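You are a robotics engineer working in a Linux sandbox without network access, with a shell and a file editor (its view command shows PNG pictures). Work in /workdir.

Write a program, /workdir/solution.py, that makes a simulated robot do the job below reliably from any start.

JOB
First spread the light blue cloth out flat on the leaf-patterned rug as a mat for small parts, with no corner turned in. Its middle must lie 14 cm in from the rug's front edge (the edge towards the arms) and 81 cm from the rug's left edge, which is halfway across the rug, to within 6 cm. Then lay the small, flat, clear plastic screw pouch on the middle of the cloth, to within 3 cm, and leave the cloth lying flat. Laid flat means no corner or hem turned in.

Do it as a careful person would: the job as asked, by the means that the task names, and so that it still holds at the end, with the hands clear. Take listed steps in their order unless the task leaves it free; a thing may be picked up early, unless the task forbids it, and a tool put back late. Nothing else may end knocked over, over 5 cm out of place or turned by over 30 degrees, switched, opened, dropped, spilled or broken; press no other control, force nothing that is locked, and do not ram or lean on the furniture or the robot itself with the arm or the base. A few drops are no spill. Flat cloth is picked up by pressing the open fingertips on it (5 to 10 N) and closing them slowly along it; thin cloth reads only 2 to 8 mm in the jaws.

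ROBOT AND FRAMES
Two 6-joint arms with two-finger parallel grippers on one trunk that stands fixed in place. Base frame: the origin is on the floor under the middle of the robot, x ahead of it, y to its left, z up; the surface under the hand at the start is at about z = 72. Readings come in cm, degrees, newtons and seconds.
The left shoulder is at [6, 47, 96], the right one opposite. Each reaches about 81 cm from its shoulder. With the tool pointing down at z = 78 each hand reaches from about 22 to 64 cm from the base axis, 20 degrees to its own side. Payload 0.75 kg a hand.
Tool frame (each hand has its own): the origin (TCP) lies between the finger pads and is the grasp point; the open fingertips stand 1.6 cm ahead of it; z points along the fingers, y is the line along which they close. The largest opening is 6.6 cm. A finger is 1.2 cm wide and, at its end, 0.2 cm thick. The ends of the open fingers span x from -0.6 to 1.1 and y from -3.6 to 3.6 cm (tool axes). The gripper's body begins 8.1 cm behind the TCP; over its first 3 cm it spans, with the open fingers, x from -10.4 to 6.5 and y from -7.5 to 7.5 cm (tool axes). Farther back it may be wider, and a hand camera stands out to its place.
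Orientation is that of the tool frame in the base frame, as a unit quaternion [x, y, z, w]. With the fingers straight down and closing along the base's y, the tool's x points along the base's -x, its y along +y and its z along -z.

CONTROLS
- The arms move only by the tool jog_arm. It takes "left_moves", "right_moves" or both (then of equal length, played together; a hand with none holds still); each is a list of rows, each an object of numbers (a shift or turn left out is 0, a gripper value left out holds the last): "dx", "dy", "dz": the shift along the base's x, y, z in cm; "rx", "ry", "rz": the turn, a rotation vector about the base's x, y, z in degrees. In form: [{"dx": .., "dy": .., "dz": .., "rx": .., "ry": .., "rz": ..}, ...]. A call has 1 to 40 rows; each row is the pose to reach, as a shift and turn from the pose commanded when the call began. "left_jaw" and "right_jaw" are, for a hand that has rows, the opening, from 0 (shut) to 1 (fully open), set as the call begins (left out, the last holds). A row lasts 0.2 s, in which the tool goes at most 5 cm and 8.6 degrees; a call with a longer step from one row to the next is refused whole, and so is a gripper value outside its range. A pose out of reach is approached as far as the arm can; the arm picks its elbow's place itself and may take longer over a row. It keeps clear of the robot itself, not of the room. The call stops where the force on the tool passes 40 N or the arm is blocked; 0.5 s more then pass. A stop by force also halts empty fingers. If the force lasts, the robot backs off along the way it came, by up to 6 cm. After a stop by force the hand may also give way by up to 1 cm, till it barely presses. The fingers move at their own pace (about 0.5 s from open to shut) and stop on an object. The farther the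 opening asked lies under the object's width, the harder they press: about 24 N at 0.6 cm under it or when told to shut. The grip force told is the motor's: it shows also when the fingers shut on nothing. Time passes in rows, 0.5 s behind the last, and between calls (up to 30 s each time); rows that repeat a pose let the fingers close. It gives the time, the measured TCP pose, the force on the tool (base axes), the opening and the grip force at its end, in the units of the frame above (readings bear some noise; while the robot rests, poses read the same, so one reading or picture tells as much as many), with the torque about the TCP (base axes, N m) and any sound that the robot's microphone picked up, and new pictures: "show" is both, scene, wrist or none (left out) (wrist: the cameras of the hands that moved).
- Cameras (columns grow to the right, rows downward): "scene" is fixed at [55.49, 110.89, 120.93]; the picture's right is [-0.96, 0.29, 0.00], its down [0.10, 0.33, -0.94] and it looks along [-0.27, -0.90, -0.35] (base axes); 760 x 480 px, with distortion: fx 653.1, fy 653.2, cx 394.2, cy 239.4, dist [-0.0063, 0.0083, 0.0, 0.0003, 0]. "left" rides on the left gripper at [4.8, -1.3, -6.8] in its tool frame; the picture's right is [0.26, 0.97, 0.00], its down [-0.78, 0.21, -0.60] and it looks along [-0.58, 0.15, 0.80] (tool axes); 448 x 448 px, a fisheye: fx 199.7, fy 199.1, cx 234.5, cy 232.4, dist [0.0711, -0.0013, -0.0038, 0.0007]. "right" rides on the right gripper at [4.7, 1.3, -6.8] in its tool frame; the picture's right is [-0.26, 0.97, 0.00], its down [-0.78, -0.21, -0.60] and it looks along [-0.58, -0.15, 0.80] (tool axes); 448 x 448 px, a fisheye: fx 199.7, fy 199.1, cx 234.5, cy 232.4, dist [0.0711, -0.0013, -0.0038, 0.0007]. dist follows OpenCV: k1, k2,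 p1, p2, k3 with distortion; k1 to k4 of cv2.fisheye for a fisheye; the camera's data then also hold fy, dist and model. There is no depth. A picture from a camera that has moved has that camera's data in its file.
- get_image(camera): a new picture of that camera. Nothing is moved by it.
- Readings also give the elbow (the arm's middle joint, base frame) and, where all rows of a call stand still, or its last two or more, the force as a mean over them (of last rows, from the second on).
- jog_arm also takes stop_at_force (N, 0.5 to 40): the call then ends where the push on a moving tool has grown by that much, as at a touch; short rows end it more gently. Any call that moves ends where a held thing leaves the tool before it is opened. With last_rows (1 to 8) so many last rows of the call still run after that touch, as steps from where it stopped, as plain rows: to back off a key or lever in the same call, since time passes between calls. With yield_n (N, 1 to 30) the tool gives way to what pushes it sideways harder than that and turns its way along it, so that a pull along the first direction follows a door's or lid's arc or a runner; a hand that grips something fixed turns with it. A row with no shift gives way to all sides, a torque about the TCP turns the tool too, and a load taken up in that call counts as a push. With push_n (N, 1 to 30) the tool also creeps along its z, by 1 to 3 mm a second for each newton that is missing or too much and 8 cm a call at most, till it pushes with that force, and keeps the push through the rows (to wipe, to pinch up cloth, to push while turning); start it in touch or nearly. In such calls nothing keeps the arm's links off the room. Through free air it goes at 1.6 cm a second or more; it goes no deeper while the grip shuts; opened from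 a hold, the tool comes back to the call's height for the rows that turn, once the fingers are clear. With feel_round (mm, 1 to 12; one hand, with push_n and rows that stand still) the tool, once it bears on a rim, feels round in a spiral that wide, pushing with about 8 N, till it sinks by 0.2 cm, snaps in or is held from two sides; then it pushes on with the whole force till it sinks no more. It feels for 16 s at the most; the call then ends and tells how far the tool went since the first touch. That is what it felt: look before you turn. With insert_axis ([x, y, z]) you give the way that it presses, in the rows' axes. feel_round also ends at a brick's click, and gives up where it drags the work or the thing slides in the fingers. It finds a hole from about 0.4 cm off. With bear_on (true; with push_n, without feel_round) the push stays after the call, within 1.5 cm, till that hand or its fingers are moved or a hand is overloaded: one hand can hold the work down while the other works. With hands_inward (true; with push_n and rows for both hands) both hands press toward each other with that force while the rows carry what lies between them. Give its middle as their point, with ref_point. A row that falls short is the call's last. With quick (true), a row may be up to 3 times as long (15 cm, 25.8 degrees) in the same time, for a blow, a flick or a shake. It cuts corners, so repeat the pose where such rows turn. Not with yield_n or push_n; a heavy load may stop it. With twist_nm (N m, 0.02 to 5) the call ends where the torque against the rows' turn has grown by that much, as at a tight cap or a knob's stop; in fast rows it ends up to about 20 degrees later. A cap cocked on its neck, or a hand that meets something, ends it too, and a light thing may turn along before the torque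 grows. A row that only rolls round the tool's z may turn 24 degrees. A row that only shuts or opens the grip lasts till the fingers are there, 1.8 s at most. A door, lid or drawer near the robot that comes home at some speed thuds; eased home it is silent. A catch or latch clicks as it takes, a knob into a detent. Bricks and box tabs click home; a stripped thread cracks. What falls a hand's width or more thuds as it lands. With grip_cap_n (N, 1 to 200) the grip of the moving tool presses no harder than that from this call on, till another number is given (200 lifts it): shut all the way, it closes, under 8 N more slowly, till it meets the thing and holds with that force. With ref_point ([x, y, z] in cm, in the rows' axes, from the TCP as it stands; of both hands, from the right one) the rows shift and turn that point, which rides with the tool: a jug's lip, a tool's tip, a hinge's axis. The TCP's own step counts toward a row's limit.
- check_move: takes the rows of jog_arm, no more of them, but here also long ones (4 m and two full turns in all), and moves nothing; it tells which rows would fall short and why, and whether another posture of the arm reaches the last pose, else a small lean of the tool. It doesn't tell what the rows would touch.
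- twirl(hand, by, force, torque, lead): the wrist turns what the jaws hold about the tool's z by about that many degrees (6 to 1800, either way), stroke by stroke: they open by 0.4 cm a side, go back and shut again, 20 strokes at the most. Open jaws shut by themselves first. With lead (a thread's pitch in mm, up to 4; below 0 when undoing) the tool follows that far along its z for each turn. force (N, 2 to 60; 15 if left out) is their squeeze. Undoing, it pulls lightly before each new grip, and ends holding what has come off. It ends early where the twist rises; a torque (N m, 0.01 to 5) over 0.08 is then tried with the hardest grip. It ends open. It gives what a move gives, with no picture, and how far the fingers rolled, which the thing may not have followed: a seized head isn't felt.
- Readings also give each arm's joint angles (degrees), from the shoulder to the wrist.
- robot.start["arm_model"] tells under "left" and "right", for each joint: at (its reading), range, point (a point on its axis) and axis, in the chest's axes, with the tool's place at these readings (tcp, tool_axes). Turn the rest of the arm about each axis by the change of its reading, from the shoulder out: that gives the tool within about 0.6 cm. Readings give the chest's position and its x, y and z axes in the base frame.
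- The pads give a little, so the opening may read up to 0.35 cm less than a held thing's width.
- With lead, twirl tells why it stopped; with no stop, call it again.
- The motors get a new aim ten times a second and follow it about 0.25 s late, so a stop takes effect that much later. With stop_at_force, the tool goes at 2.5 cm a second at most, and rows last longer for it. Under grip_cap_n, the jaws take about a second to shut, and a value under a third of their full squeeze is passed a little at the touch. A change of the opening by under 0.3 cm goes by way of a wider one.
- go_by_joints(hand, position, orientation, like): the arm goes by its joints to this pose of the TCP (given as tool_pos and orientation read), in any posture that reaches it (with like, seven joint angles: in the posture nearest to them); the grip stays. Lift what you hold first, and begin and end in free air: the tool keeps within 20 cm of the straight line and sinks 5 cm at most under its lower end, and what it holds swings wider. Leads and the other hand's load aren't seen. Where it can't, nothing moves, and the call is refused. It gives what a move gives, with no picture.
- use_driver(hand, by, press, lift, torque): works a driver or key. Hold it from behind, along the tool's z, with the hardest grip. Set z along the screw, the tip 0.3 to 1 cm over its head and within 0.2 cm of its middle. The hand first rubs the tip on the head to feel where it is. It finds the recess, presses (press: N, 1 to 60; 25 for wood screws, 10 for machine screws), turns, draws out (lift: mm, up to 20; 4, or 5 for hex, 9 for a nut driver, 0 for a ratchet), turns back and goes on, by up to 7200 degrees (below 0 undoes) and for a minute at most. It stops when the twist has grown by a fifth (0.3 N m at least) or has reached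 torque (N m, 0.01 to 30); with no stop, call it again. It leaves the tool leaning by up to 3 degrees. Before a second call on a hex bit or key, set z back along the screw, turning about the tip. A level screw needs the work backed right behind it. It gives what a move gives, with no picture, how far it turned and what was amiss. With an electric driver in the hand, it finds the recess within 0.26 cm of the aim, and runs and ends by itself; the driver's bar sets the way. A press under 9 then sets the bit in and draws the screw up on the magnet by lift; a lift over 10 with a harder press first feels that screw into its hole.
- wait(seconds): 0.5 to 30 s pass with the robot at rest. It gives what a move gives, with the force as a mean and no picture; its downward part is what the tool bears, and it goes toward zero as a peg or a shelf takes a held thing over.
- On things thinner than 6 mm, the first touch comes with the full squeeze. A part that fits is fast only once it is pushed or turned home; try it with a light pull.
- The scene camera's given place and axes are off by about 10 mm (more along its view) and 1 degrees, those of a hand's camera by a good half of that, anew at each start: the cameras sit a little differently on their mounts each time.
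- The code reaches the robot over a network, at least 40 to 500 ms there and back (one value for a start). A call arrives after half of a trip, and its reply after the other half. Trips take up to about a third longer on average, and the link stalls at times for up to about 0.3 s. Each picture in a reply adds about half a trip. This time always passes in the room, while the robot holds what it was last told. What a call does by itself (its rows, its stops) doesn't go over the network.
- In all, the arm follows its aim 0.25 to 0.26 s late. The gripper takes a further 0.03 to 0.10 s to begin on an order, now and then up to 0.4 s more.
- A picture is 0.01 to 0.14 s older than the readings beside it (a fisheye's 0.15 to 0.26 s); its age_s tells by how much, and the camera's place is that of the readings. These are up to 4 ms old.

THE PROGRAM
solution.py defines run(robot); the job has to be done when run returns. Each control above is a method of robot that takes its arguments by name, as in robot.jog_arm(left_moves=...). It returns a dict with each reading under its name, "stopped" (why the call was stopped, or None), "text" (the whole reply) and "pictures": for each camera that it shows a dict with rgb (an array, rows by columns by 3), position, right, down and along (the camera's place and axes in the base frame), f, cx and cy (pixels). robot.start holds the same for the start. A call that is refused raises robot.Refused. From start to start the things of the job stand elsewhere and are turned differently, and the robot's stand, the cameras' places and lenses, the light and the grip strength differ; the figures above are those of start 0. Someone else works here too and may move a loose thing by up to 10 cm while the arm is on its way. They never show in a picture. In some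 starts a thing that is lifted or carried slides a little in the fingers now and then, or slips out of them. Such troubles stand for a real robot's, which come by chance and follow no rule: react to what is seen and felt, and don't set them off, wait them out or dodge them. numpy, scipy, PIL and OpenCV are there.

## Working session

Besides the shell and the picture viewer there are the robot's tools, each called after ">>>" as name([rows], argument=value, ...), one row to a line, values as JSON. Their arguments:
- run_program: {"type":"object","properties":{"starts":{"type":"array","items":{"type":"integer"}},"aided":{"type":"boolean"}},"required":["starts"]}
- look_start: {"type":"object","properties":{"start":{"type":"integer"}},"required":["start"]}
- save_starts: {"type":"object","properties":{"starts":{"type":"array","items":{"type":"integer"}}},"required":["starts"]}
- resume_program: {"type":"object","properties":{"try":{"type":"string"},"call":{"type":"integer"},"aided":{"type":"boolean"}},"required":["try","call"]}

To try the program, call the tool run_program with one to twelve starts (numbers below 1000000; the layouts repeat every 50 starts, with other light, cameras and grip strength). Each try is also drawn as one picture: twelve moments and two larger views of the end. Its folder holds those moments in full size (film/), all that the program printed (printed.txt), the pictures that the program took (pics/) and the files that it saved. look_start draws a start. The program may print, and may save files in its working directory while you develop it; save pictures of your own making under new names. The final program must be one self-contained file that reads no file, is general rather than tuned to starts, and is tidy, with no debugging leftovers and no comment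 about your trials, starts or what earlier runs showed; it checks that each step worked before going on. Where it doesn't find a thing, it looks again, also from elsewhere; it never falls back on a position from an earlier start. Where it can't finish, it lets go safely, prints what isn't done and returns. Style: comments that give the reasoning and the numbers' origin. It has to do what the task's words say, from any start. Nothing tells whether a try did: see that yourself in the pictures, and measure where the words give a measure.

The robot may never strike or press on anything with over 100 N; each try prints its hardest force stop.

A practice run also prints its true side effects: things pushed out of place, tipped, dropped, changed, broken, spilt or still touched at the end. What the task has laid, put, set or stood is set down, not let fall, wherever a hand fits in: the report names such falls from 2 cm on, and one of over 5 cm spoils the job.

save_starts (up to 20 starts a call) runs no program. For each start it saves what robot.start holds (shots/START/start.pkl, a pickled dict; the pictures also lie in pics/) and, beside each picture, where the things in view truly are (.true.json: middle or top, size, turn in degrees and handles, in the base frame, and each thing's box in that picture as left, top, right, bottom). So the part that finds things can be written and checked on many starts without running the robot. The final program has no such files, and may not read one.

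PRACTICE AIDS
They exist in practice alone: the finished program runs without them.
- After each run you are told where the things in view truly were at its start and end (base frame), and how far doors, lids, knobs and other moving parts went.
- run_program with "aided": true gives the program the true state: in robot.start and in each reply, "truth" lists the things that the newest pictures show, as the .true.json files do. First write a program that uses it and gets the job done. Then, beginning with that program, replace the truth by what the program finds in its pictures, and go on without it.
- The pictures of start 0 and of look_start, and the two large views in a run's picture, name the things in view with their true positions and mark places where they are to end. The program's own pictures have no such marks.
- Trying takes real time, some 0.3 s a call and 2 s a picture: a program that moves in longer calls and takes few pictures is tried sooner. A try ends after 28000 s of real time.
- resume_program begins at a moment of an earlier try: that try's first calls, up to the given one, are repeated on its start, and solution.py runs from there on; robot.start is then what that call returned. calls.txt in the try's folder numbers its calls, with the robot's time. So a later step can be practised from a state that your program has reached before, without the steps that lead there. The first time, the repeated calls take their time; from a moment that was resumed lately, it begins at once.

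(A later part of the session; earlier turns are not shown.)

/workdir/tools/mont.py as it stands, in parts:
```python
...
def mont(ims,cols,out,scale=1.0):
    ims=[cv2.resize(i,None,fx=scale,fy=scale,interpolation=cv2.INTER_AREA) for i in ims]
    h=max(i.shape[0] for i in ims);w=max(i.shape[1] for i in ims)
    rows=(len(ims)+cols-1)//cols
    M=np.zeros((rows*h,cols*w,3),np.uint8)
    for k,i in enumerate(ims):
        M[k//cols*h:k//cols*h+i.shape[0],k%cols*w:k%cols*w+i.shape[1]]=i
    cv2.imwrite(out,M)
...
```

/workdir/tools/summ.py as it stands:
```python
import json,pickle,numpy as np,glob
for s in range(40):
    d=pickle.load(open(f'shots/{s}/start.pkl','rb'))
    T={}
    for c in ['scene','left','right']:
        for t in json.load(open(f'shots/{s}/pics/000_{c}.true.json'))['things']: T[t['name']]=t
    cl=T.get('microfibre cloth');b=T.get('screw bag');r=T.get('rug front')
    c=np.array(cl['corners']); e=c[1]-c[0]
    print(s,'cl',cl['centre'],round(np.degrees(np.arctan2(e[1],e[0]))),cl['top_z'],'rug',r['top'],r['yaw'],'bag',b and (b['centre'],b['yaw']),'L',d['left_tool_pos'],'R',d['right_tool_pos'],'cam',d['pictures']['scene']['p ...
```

View /workdir/view/a.png

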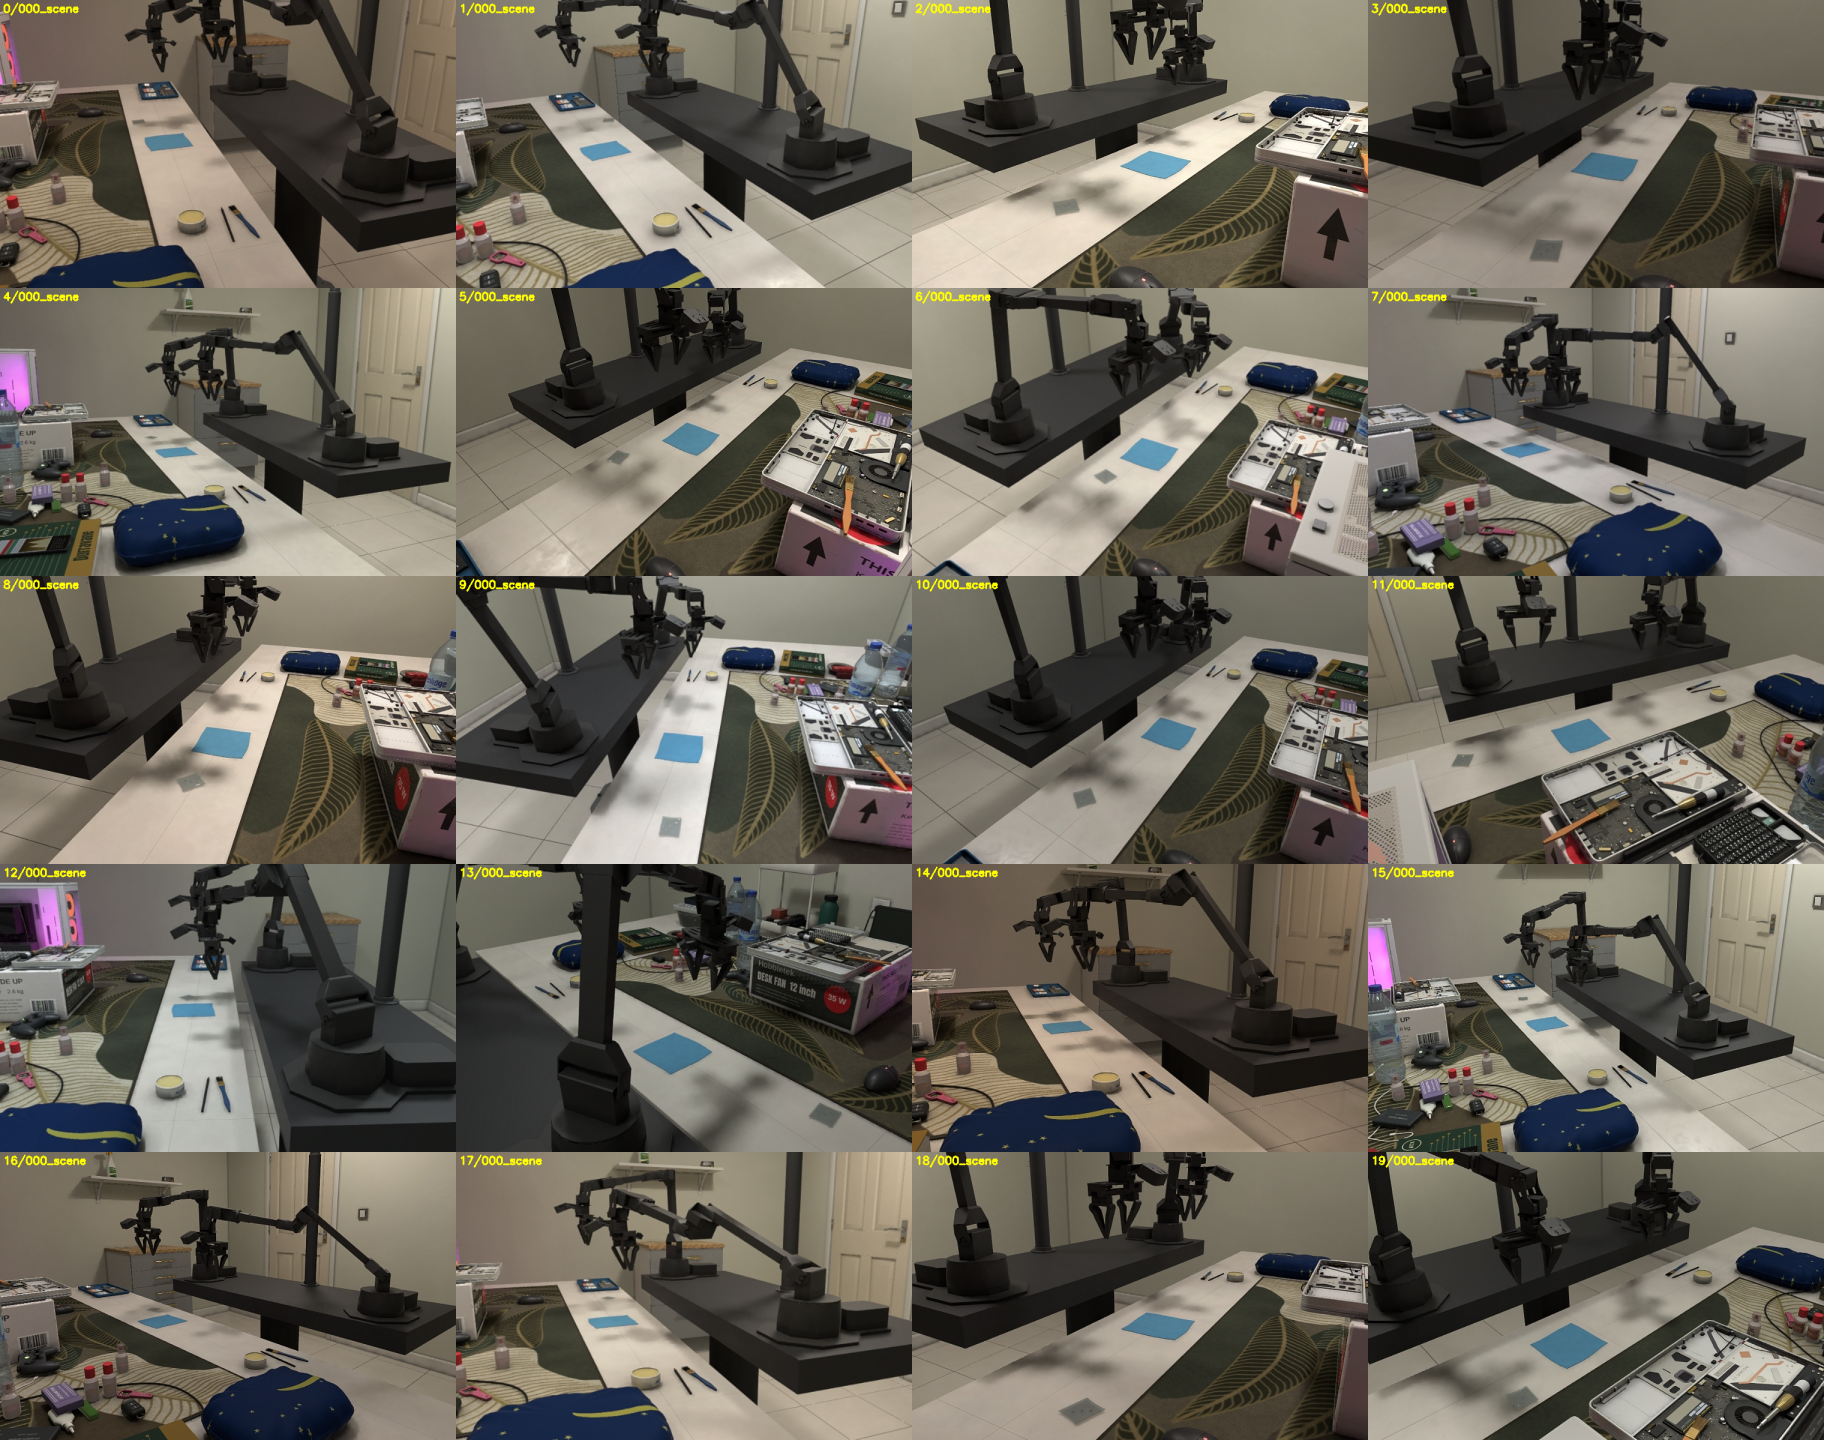

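View /workdir/view/b.png

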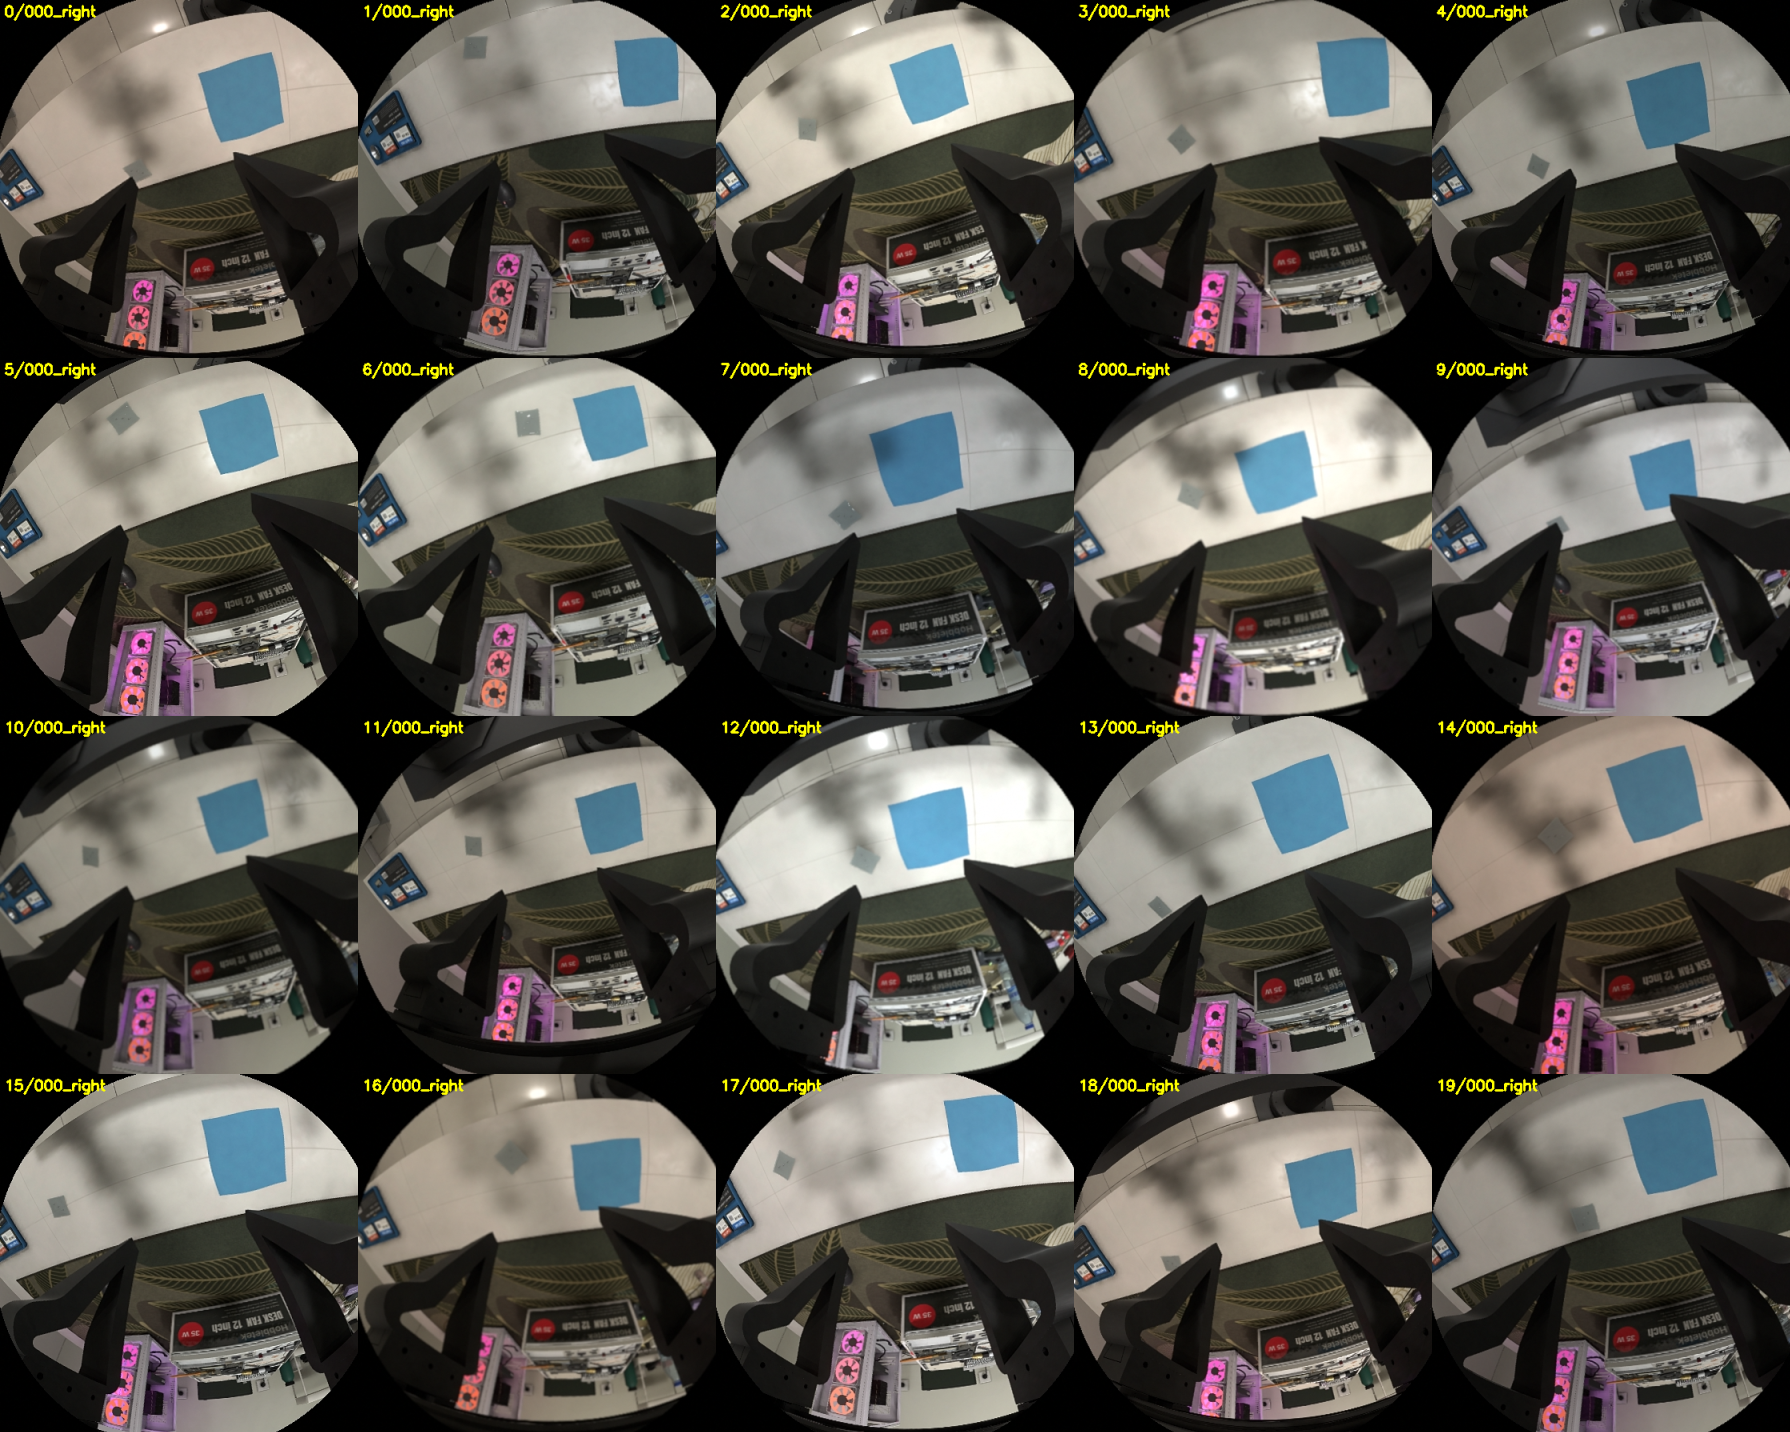

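```bash
cd /workdir; sed -i "s/'rug',r\['top'\],r\['yaw'\]/'rug',r and (r['top'],r['yaw'])/; s/,'cam',d.*$/)/" tools/summ.py; python3 tools/summ.py | tail -29 | cut -c1-170
cat > tools/geo.py <<'E'
import numpy as np,cv2,json,pickle
def project(pic,P):
    P=np.asarray(P,float); d=P-np.asarray(pic['position'])
    x,y,z=d@np.asarray(pic['right']),d@np.asarray(pic['down']),d@np.asarray(pic['along'])
    k=pic['dist']
    if pic['model']=='fisheye':
        r=np.hypot(x,y); th=np.arctan2(r,z); t2=th*th
        s=th*(1+t2*(k[0]+t2*(k[1]+t2*(k[2]+t2*k[3]))))/np.maximum(r,1e-9)
        u,v=x*s,y*s; ok=th<1.25
    else:
        zz=np.maximum(z,1e-3);a,b=x/zz,y/zz;r2=np.minimum(a*a+b*b,4);g=1+r2*(k[0]+r2*(k[1]+r2*k[4]))
        u=a*g+2*k[2]*a*b+k[3]*(r2+2*a*a);v=b*g+k[2]*(r2+2*b*b)+2*k[3]*a*b;ok=z>1
    return pic['cx']+pic['f']*u,pic['cy']+pic['fy']*v,ok
def top(pic,x0,x1,y0,y1,res=0.25,z=72.1):
    xs=np.arange(x1,x0,-res);ys=np.arange(y1,y0,-res)
    X,Y=np.meshgrid(xs,ys,indexing='ij')
    u,v,ok=project(pic,np.stack([X,Y,np.full_like(X,z)],-1))
    u[~ok]=-10
    return cv2.remap(pic['rgb'],u.astype('f4'),v.astype('f4'),cv2.INTER_LINEAR)
def load(f):
    p=json.load(open(f.replace('.png','.json')));p['rgb']=cv2.imread(f)[...,::-1].copy();return p
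def grid(im,x0,x1,y0,y1,res,step=10):
    im=im[...,::-1].copy()
    for x in range(int(np.ceil(x0/step))*step,int(x1),step):
        r=int((x1-x)/res);cv2.line(im,(0,r),(8,r),(0,255,255),1);cv2.putText(im,str(x),(8,r+4),0,0.35,(0,255,255),1)
        for y in range(int(np.ceil(y0/step))*step,int(y1),step): cv2.circle(im,(int((y1-y)/res),r),1,(0,0,255),-1)
    for y in range(int(np.ceil(y0/step))*step,int(y1),step):
        c=int((y1-y)/res);cv2.putText(im,str(y),(c-10,12),0,0.35,(0,255,255),1)
    return im
E
cat > tools/t1.py <<'E'
import sys;sys.path.insert(0,'tools')
from geo import *;from mont import mont
ims=[]
for s,c in [(0,'scene'),(0,'left'),(0,'right'),(6,'scene'),(6,'left'),(6,'right')]:
    p=load(f'shots/{s}/pics/000_{c}.png');B=(10,120,-130,90)
    ims.append(grid(top(p,*B,0.25),*B,0.25))
mont([ims[i] for i in (0,3,1,4,2,5)],2,'view/a.png')
E
python3 tools/t1.py
```

```text
11 cl [37.2, -23.2, 72.1] 94 72.2 rug None bag ([33.2, -59.5, 72.2], 153.0) L [35.29, 3.21, 98.26] R [32.99, -35.68, 103.99]
12 cl [37.1, -28.2, 72.1] 94 72.2 rug ([61.0, -27.0, 72.4], -90.0) bag ([40.3, -43.9, 72.2], 47.0) L [28.91, -0.39, 92.7] R [33.64, -33.12, 98.65]
13 cl [42.2, -18.2, 72.1] 94 72.2 rug ([66.0, -17.0, 72.4], -90.0) bag ([51.0, -58.4, 72.2], -171.0) L [34.88, 6.04, 97.98] R [43.83, -28.54, 95.79]
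14 cl [37.2, -23.2, 72.1] 94 72.2 rug ([61.0, -22.0, 72.4], -90.0) bag ([38.3, -44.0, 72.2], 110.0) L [35.3, 2.56, 96.96] R [41.51, -32.86, 96.56]
15 cl [37.2, -18.2, 72.1] 94 72.2 rug ([61.0, -17.0, 72.4], -90.0) bag ([36.4, -61.5, 72.2], 79.0) L [28.92, 0.3, 94.66] R [39.46, -30.48, 97.63]
16 cl [42.2, -28.2, 72.1] 94 72.2 rug ([66.0, -27.0, 72.4], -90.0) bag ([35.7, -48.3, 72.2], -148.0) L [35.37, -1.0, 95.95] R [40.67, -39.83, 100.67]
17 cl [37.2, -23.2, 72.1] 94 72.2 rug ([61.0, -22.0, 72.4], -90.0) bag ([32.0, -67.2, 72.2], -51.0) L [35.21, -1.93, 94.94] R [43.09, -41.49, 100.21]
18 cl [37.2, -18.2, 72.1] 94 72.2 rug ([61.0, -17.0, 72.4], -90.0) bag ([44.9, -59.5, 72.2], 75.0) L [35.23, 3.54, 98.79] R [33.57, -32.14, 97.94]
19 cl [37.2, -18.2, 72.1] 94 72.2 rug ([61.0, -17.0, 72.4], -90.0) bag ([46.1, -38.5, 72.2], 174.0) L [40.46, 10.42, 96.0] R [40.61, -29.05, 96.92]
20 cl [37.2, -28.2, 72.1] 94 72.2 rug ([61.0, -27.0, 72.4], -90.0) bag ([36.9, -64.1, 72.2], -122.0) L [28.65, -3.78, 92.67] R [29.87, -35.33, 95.73]
21 cl [42.1, -28.2, 72.1] 94 72.2 rug ([66.0, -27.0, 72.4], -90.0) bag ([41.2, -48.6, 72.2], 20.0) L [41.57, 4.09, 94.68] R [34.82, -27.43, 98.22]
22 cl [37.2, -28.2, 72.1] 94 72.2 rug ([61.0, -27.0, 72.4], -90.0) bag ([36.9, -43.9, 72.2], -127.0) L [28.88, -0.98, 92.72] R [35.28, -34.76, 99.33]
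23 cl [32.2, -28.2, 72.1] 94 72.2 rug ([56.0, -27.0, 72.4], -90.0) bag ([25.5, -54.8, 72.2], -114.0) L [29.03, -0.29, 103.64] R [33.13, -34.77, 97.91]
24 cl [32.2, -28.2, 72.1] 94 72.2 rug ([56.0, -27.0, 72.4], -90.0) bag ([26.6, -50.7, 72.2], -86.0) L [28.78, -2.73, 92.64] R [32.61, -35.54, 105.15]
25 cl [37.2, -23.2, 72.1] 94 72.2 rug ([61.0, -22.0, 72.4], -90.0) bag ([40.1, -44.2, 72.2], -6.0) L [41.32, 6.06, 94.69] R [34.05, -28.75, 99.44]
26 cl [32.2, -28.2, 72.1] 94 72.2 rug ([56.0, -27.0, 72.4], -90.0) bag ([25.7, -49.8, 72.2], -20.0) L [28.85, -1.8, 96.08] R [28.5, -35.9, 95.38]
27 cl [37.2, -23.2, 72.1] 94 72.2 rug None bag ([33.8, -48.0, 72.2], 84.0) L [28.97, -0.49, 99.71] R [39.44, -38.83, 97.9]
28 cl [37.2, -18.2, 72.1] 94 72.2 rug ([61.0, -17.0, 72.4], -90.0) bag ([46.6, -42.9, 72.2], -57.0) L [34.38, 8.51, 96.77] R [38.64, -22.06, 96.83]
29 cl [37.2, -23.2, 72.1] 94 72.2 rug ([61.0, -22.0, 72.4], -90.0) bag ([38.8, -49.3, 72.2], -49.0) L [28.59, 5.04, 105.36] R [43.94, -32.11, 101.0]
30 cl [37.1, -28.2, 72.1] 94 72.2 rug ([61.0, -27.0, 72.4], -90.0) bag ([29.2, -52.9, 72.2], 153.0) L [28.85, -2.42, 97.36] R [34.03, -38.04, 101.71]
31 cl [37.2, -23.2, 72.1] 94 72.2 rug ([61.0, -22.0, 72.4], -90.0) bag ([40.0, -49.8, 72.2], -80.0) L [28.94, 2.21, 105.64] R [39.95, -40.48, 97.03]
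32 cl [42.2, -18.2, 72.1] 94 72.2 rug ([66.0, -17.0, 72.4], -90.0) bag ([40.5, -49.2, 72.2], 73.0) L [28.25, 6.64, 105.43] R [44.19, -35.25, 103.04]
33 cl [37.2, -23.2, 72.1] 94 72.2 rug ([61.0, -22.0, 72.4], -90.0) bag ([31.5, -51.9, 72.2], -146.0) L [35.31, 1.85, 95.94] R [41.84, -42.32, 97.96]
34 cl [37.2, -23.2, 72.1] 94 72.2 rug ([61.0, -22.0, 72.4], -90.0) bag ([34.2, -40.2, 72.2], -30.0) L [28.8, 3.74, 104.55] R [33.79, -30.99, 100.68]
35 cl [37.2, -18.2, 72.1] 94 72.2 rug ([61.0, -17.0, 72.4], -90.0) bag ([37.6, -37.1, 72.2], 80.0) L [34.86, 6.07, 96.33] R [36.79, -30.25, 103.06]
36 cl [37.2, -23.2, 72.1] 94 72.2 rug ([61.0, -22.0, 72.4], -90.0) bag ([39.2, -43.4, 72.2], -46.0) L [35.08, 4.82, 102.61] R [37.43, -29.53, 96.04]
37 cl [37.2, -23.2, 72.1] 94 72.2 rug ([61.0, -22.0, 72.4], -90.0) bag ([26.9, -63.0, 72.2], -24.0) L [35.24, 3.29, 99.09] R [31.74, -37.61, 96.62]
38 cl [37.2, -18.2, 72.1] 94 72.2 rug None bag ([27.1, -48.4, 72.2], -133.0) L [34.73, 6.99, 101.01] R [44.08, -33.4, 95.73]
39 cl [42.2, -23.2, 72.1] 94 72.2 rug ([66.0, -22.0, 72.4], -90.0) bag ([48.0, -59.8, 72.2], -174.0) L [35.42, 0.69, 100.77] R [38.26, -40.7, 105.95]
```

View /workdir/view/a.png

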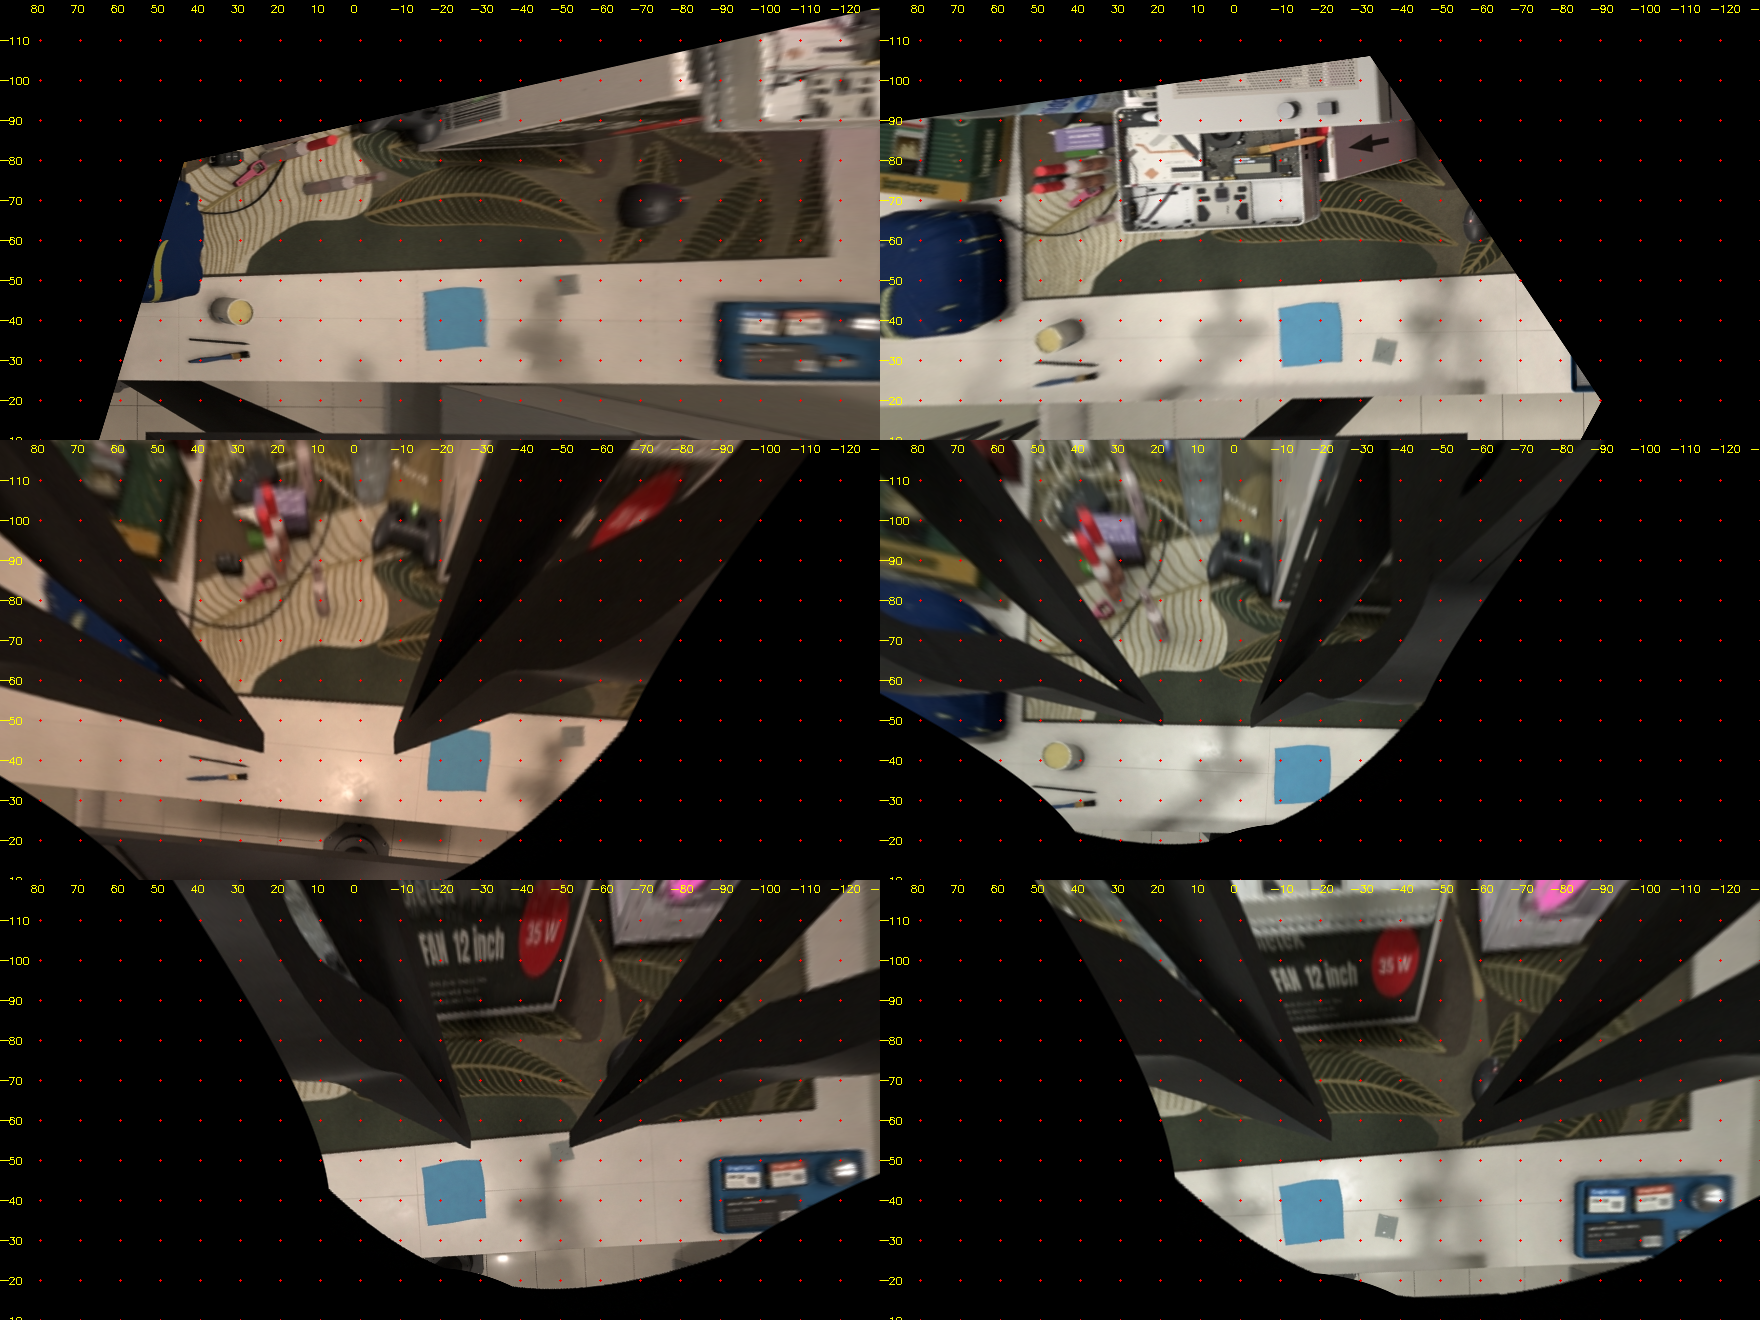

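```bash
cd /workdir; mkdir -p exp; cat > exp/base.py <<'E'
import math, time, pickle
import numpy as np, cv2
from scipy.spatial.transform import Rotation as Rot

DOWN = Rot.from_matrix(np.diag([-1.0, 1.0, -1.0]))
def pose(yaw=0.0, lean=0.0, head=0.0):
    a = Rot.from_euler('z', head, degrees=True).apply([0, -1, 0])
    return Rot.from_rotvec(np.radians(lean) * a) * Rot.from_euler('z', yaw, degrees=True) * DOWN

class Hand:
    def __init__(s, robot, name):
        s.r, s.n = robot, name; s.last = robot.start; s.k = 0
    @property
    def p(s): return np.array(s.last[s.n + '_tool_pos'], float)
    @property
    def R(s): return Rot.from_quat(s.last[s.n + '_orientation'])
    def log(s, tag):
        l = s.last
        print(f"{tag:14s} t={l['time']:.1f} p={s.p.round(2)} rv={np.degrees((s.R*DOWN.inv()).as_rotvec()).round(1)} F={np.array(l[s.n+'_ft_force'])} T={np.array(l[s.n+'_ft_torque'])} w={l[s.n+'_width']} g={l[s.n+'_finger_force']} stop={l['stopped']}")
    def jog(s, d=(0,0,0), rv=(0,0,0), step=3.0, n=None, hold=0, jaw=None, tag='jog', **kw):
        d = np.array(d, float); rv = np.array(rv, float)
        if n is None: n = max(1, math.ceil(np.linalg.norm(d) / step), math.ceil(np.linalg.norm(rv) / 7))
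        rows = [dict(zip(('dx','dy','dz','rx','ry','rz'), map(float, np.r_[d, rv] * min(1, i / n)))) for i in range(1, n + hold + 1)]
        a = {s.n + '_moves': rows}
        if jaw is not None: a[s.n + '_jaw'] = jaw
        s.last = s.r.jog_arm(**a, **kw); s.log(tag)
        return s.last
    def go(s, p, R=None, it=2, tag='go', **kw):
        for i in range(it):
            d = np.array(p) - s.p
            rv = np.degrees((R * s.R.inv()).as_rotvec()) if R is not None else np.zeros(3)
            if i and np.linalg.norm(d) < 0.3 and np.linalg.norm(rv) < 1: break
            s.jog(d, rv, hold=1, tag=tag, **kw)
    def pic(s, cam=None):
        r = s.r.get_image(camera=cam or s.n)
        if 'truth' in r:
            th = r['truth']; th = th['things'] if isinstance(th, dict) else th
            for t in th:
                if t['name'] in ('microfibre cloth', 'screw bag'): print('   truth', {k: v for k, v in t.items() if k != 'box'})
        return r['pictures'][cam or s.n]
def truth(r, name):
    th = r['truth']; th = th['things'] if isinstance(th, dict) else th
    return [t for t in th if t['name'] == name][0]
E
cat > exp/e1.py <<'E'
def run(robot):
    print(robot.start['truth'])
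    L, H = Hand(robot, 'left'), Hand(robot, 'right')
    c = np.array(truth(robot.start, 'microfibre cloth')['centre'])
    L.go([40, 30, 100], pose()); L.pic()
    L.go([48, 45, 95], pose()); L.pic()
    L.go([48, 45, 85], pose()); L.pic()
    H.go([50, -34, 100], pose()); H.pic()
    H.go([50, -60, 100], pose(-30)); H.pic()
    H.go([45, -70, 100], pose(-60)); H.pic()
    H.go([c[0], c[1], 90], pose()); H.pic()
    H.go([c[0]+5.5, c[1], 78], pose(0, 20)); H.pic()
    print(H.last['text'])
    H.jog([0,0,-6], step=0.3, stop_at_force=4, tag='touch'); print(H.last['text']); H.pic()
    H.jog(n=5, push_n=7, tag='push'); print(H.last['text']); H.pic()
    for j in (0.75, 0.5, 0.25, 0):
        H.jog(n=3, push_n=7, jaw=j, tag='close')
    H.pic(); H.pic('scene')
    H.jog([0,0,2.5], step=0.5, tag='lift'); H.pic(); H.pic('scene')
    H.jog([12,-5,0], step=0.7, tag='drag'); H.pic(); H.pic('scene')
    H.go([72,-34,75.5], pose(0,35), step=0.7, tag='drag'); H.pic(); H.pic('scene')
    H.jog([0,0,-6], step=0.3, stop_at_force=4, tag='touch'); H.pic()
    for j in (0.25, 0.5, 0.75, 1):
        H.jog(n=3, jaw=j, tag='open')
    H.pic()
    H.jog([-1,0,5], step=1, tag='up'); H.pic()
    H.go([58,-34,92], pose()); H.pic(); H.pic('scene')
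E
cat exp/base.py exp/e1.py > solution.py
```

```text
(no output)
```

>>> run_program(starts=[0], aided=true)

```text
start 0: the program ran to its end; ended at 60 s after 54 calls; force stops 0; side effects: none; picture: runs/004_start0/film.png
truly, at the start (base frame, cm): microfibre cloth middle [42.2, -23.2, 72.1]; rug front top [66.0, -22.0, 72.4], turned -90.0 degrees; screw bag middle [50.8, -50.7, 72.2], turned 98.0 degrees
truly, at the end (base frame, cm): microfibre cloth middle [67.5, -33.5, 72.7]; rug front top [66.0, -22.0, 72.4], turned -90.0 degrees; screw bag middle [50.8, -50.7, 72.2], turned 98.0 degrees; alcohol pad middle [44.0, 35.0, 73.4], turned -90.0 degrees; plastic spudger middle [36.0, 36.0, 72.2], turned -94.0 degrees; star pillow middle [61.3, 59.5, 75.5]; blue brush middle [32.0, 36.3, 72.3], turned -82.0 degrees; laptop lid middle [89.3, -31.4, 89.9], turned to -0.0 degrees (shut 0.0, open 130.0); memory module middle [89.4, -38.6, 91.6], turned -88.0 degrees; laptop middle [89.7, -31.4, 91.3], turned -88.0 degrees; pink bottle opener middle [77.8, 29.5, 72.7], turned -52.0 degrees; key fob middle [81.2, 36.7, 73.4], turned -88.0 degrees; long black lead middle [78.1, 28.6, 72.6]; dust brush middle [93.1, -45.6, 92.3], turned 100.0 degrees; fan rotor middle [95.9, -33.3, 91.6], turned to -0.0 degrees (shut 0.0, open 360.0); computer mouse middle [70.4, -65.9, 74.1], turned -94.0 degrees
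truly, parts that move: laptop lid turns from 0 (shut) to 130 (open) degrees: -0 at the start, -0 to -0 on the way, -0 at the end; near controller right stick turns from -22 (shut) to 22 (open) degrees: -0 at the start, -0 to -0 on the way, -0 at the end; fan rotor turns from 0 (shut) to 360 (open) degrees: -0 at the start, -0 to -0 on the way, -0 at the end
 cloth', 'centre': [67.2, -32.3, 72.9], 'corners': [[74.8, -29.0, 72.5], [61.3, -23.9, 72.5], [59.7, -38.3, 72.6], [70.7, -38.4, 73.3]], 'top_z': 74.6}
   truth {'name': 'screw bag', 'centre': [50.8, -50.7, 72.2], 'size': [5.6, 4.8, 0.5], 'yaw': 98.0, 'tilt': 0, 'foot_top_z': [72.0, 72.5]}
open           t=50.3 p=[ 71.9  -33.94  74.56] rv=[  0.1 -33.8   0. ] F=[ 0.8  1.1 -2.1] T=[ 0.06 -0.33  0.09] w=1.63 g=0.1 stop=None
open           t=51.6 p=[ 71.91 -33.96  74.58] rv=[  0.  -34.    0.1] F=[ 9.6  2.5 -1.7] T=[-0.02  0.29 -0.13] w=3.32 g=0.1 stop=None
open           t=52.8 p=[ 71.89 -33.92  74.58] rv=[  0.1 -33.8   0.2] F=[ 0.6  0.1 -2.9] T=[ 0.03 -0.34  0.09] w=4.94 g=0.0 stop=None
open           t=54.2 p=[ 71.91 -34.03  74.6 ] rv=[ -0.2 -34.    0. ] F=[14.1  3.8 -2.4] T=[-0.04  0.3  -0.09] w=6.57 g=0.1 stop=None
   truth {'name': 'microfibre cloth', 'centre': [67.5, -33.4, 72.7], 'corners': [[75.9, -28.6, 72.5], [61.9, -24.4, 72.5], [59.0, -38.9, 72.6], [69.8, -41.1, 73.1]], 'top_z': 73.8}
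   truth {'name': 'screw bag', 'centre': [50.8, -50.7, 72.2], 'size': [5.6, 4.8, 0.5], 'yaw': 98.0, 'tilt': 0, 'foot_top_z': [72.0, 72.5]}
up             t=56.0 p=[ 70.94 -34.34  78.25] rv=[ -0.5 -33.2  -0.3] F=[24.6  5.5 -9.4] T=[ 0.08 -0.34  0.07] w=6.57 g=0.0 stop=None
   truth {'name': 'microfibre cloth', 'centre': [67.5, -33.5, 72.7], 'corners': [[75.9, -28.6, 72.5], [61.9, -24.4, 72.5], [58.9, -38.9, 72.6], [70.1, -41.2, 73.0]], 'top_z': 73.9}
   truth {'name': 'screw bag', 'centre': [50.8, -50.7, 72.2], 'size': [5.6, 4.8, 0.5], 'yaw': 98.0, 'tilt': 0, 'foot_top_z': [72.0, 72.5]}
go             t=58.4 p=[ 58.36 -33.85  92.65] rv=[ 0.1  0.5 -0.1] F=[-0.8  0.4 -7.1] T=[ 0.15 -0.37  0.01] w=6.57 g=0.1 stop=None
go             t=59.3 p=[ 58.16 -33.96  92.24] rv=[ 0.   0.1 -0.1] F=[26.4  6.7  1.7] T=[0.   0.37 0.02] w=6.57 g=0.2 stop=None
   truth {'name': 'microfibre cloth', 'centre': [67.5, -33.5, 72.7], 'corners': [[75.9, -28.6, 72.5], [61.9, -24.4, 72.5], [58.9, -38.9, 72.6], [70.1, -41.2, 73.0]], 'top_z': 73.9}
   truth {'name': 'screw bag', 'centre': [50.8, -50.7, 72.2], 'size': [5.6, 4.8, 0.5], 'yaw': 98.0, 'tilt': 0, 'foot_top_z': [72.0, 72.5]}
   truth {'name': 'microfibre cloth', 'centre': [67.5, -33.5, 72.7], 'corners': [[75.9, -28.6, 72.5], [61.9, -24.4, 72.5], [58.9, -38.9, 72.6], [70.1, -41.2, 73.0]], 'top_z': 73.9}
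   truth {'name': 'screw bag', 'centre': [50.8, -50.7, 72.2], 'size': [5.6, 4.8, 0.5], 'yaw': 98.0, 'tilt': 0, 'foot_top_z': [72.0, 72.5]}
```

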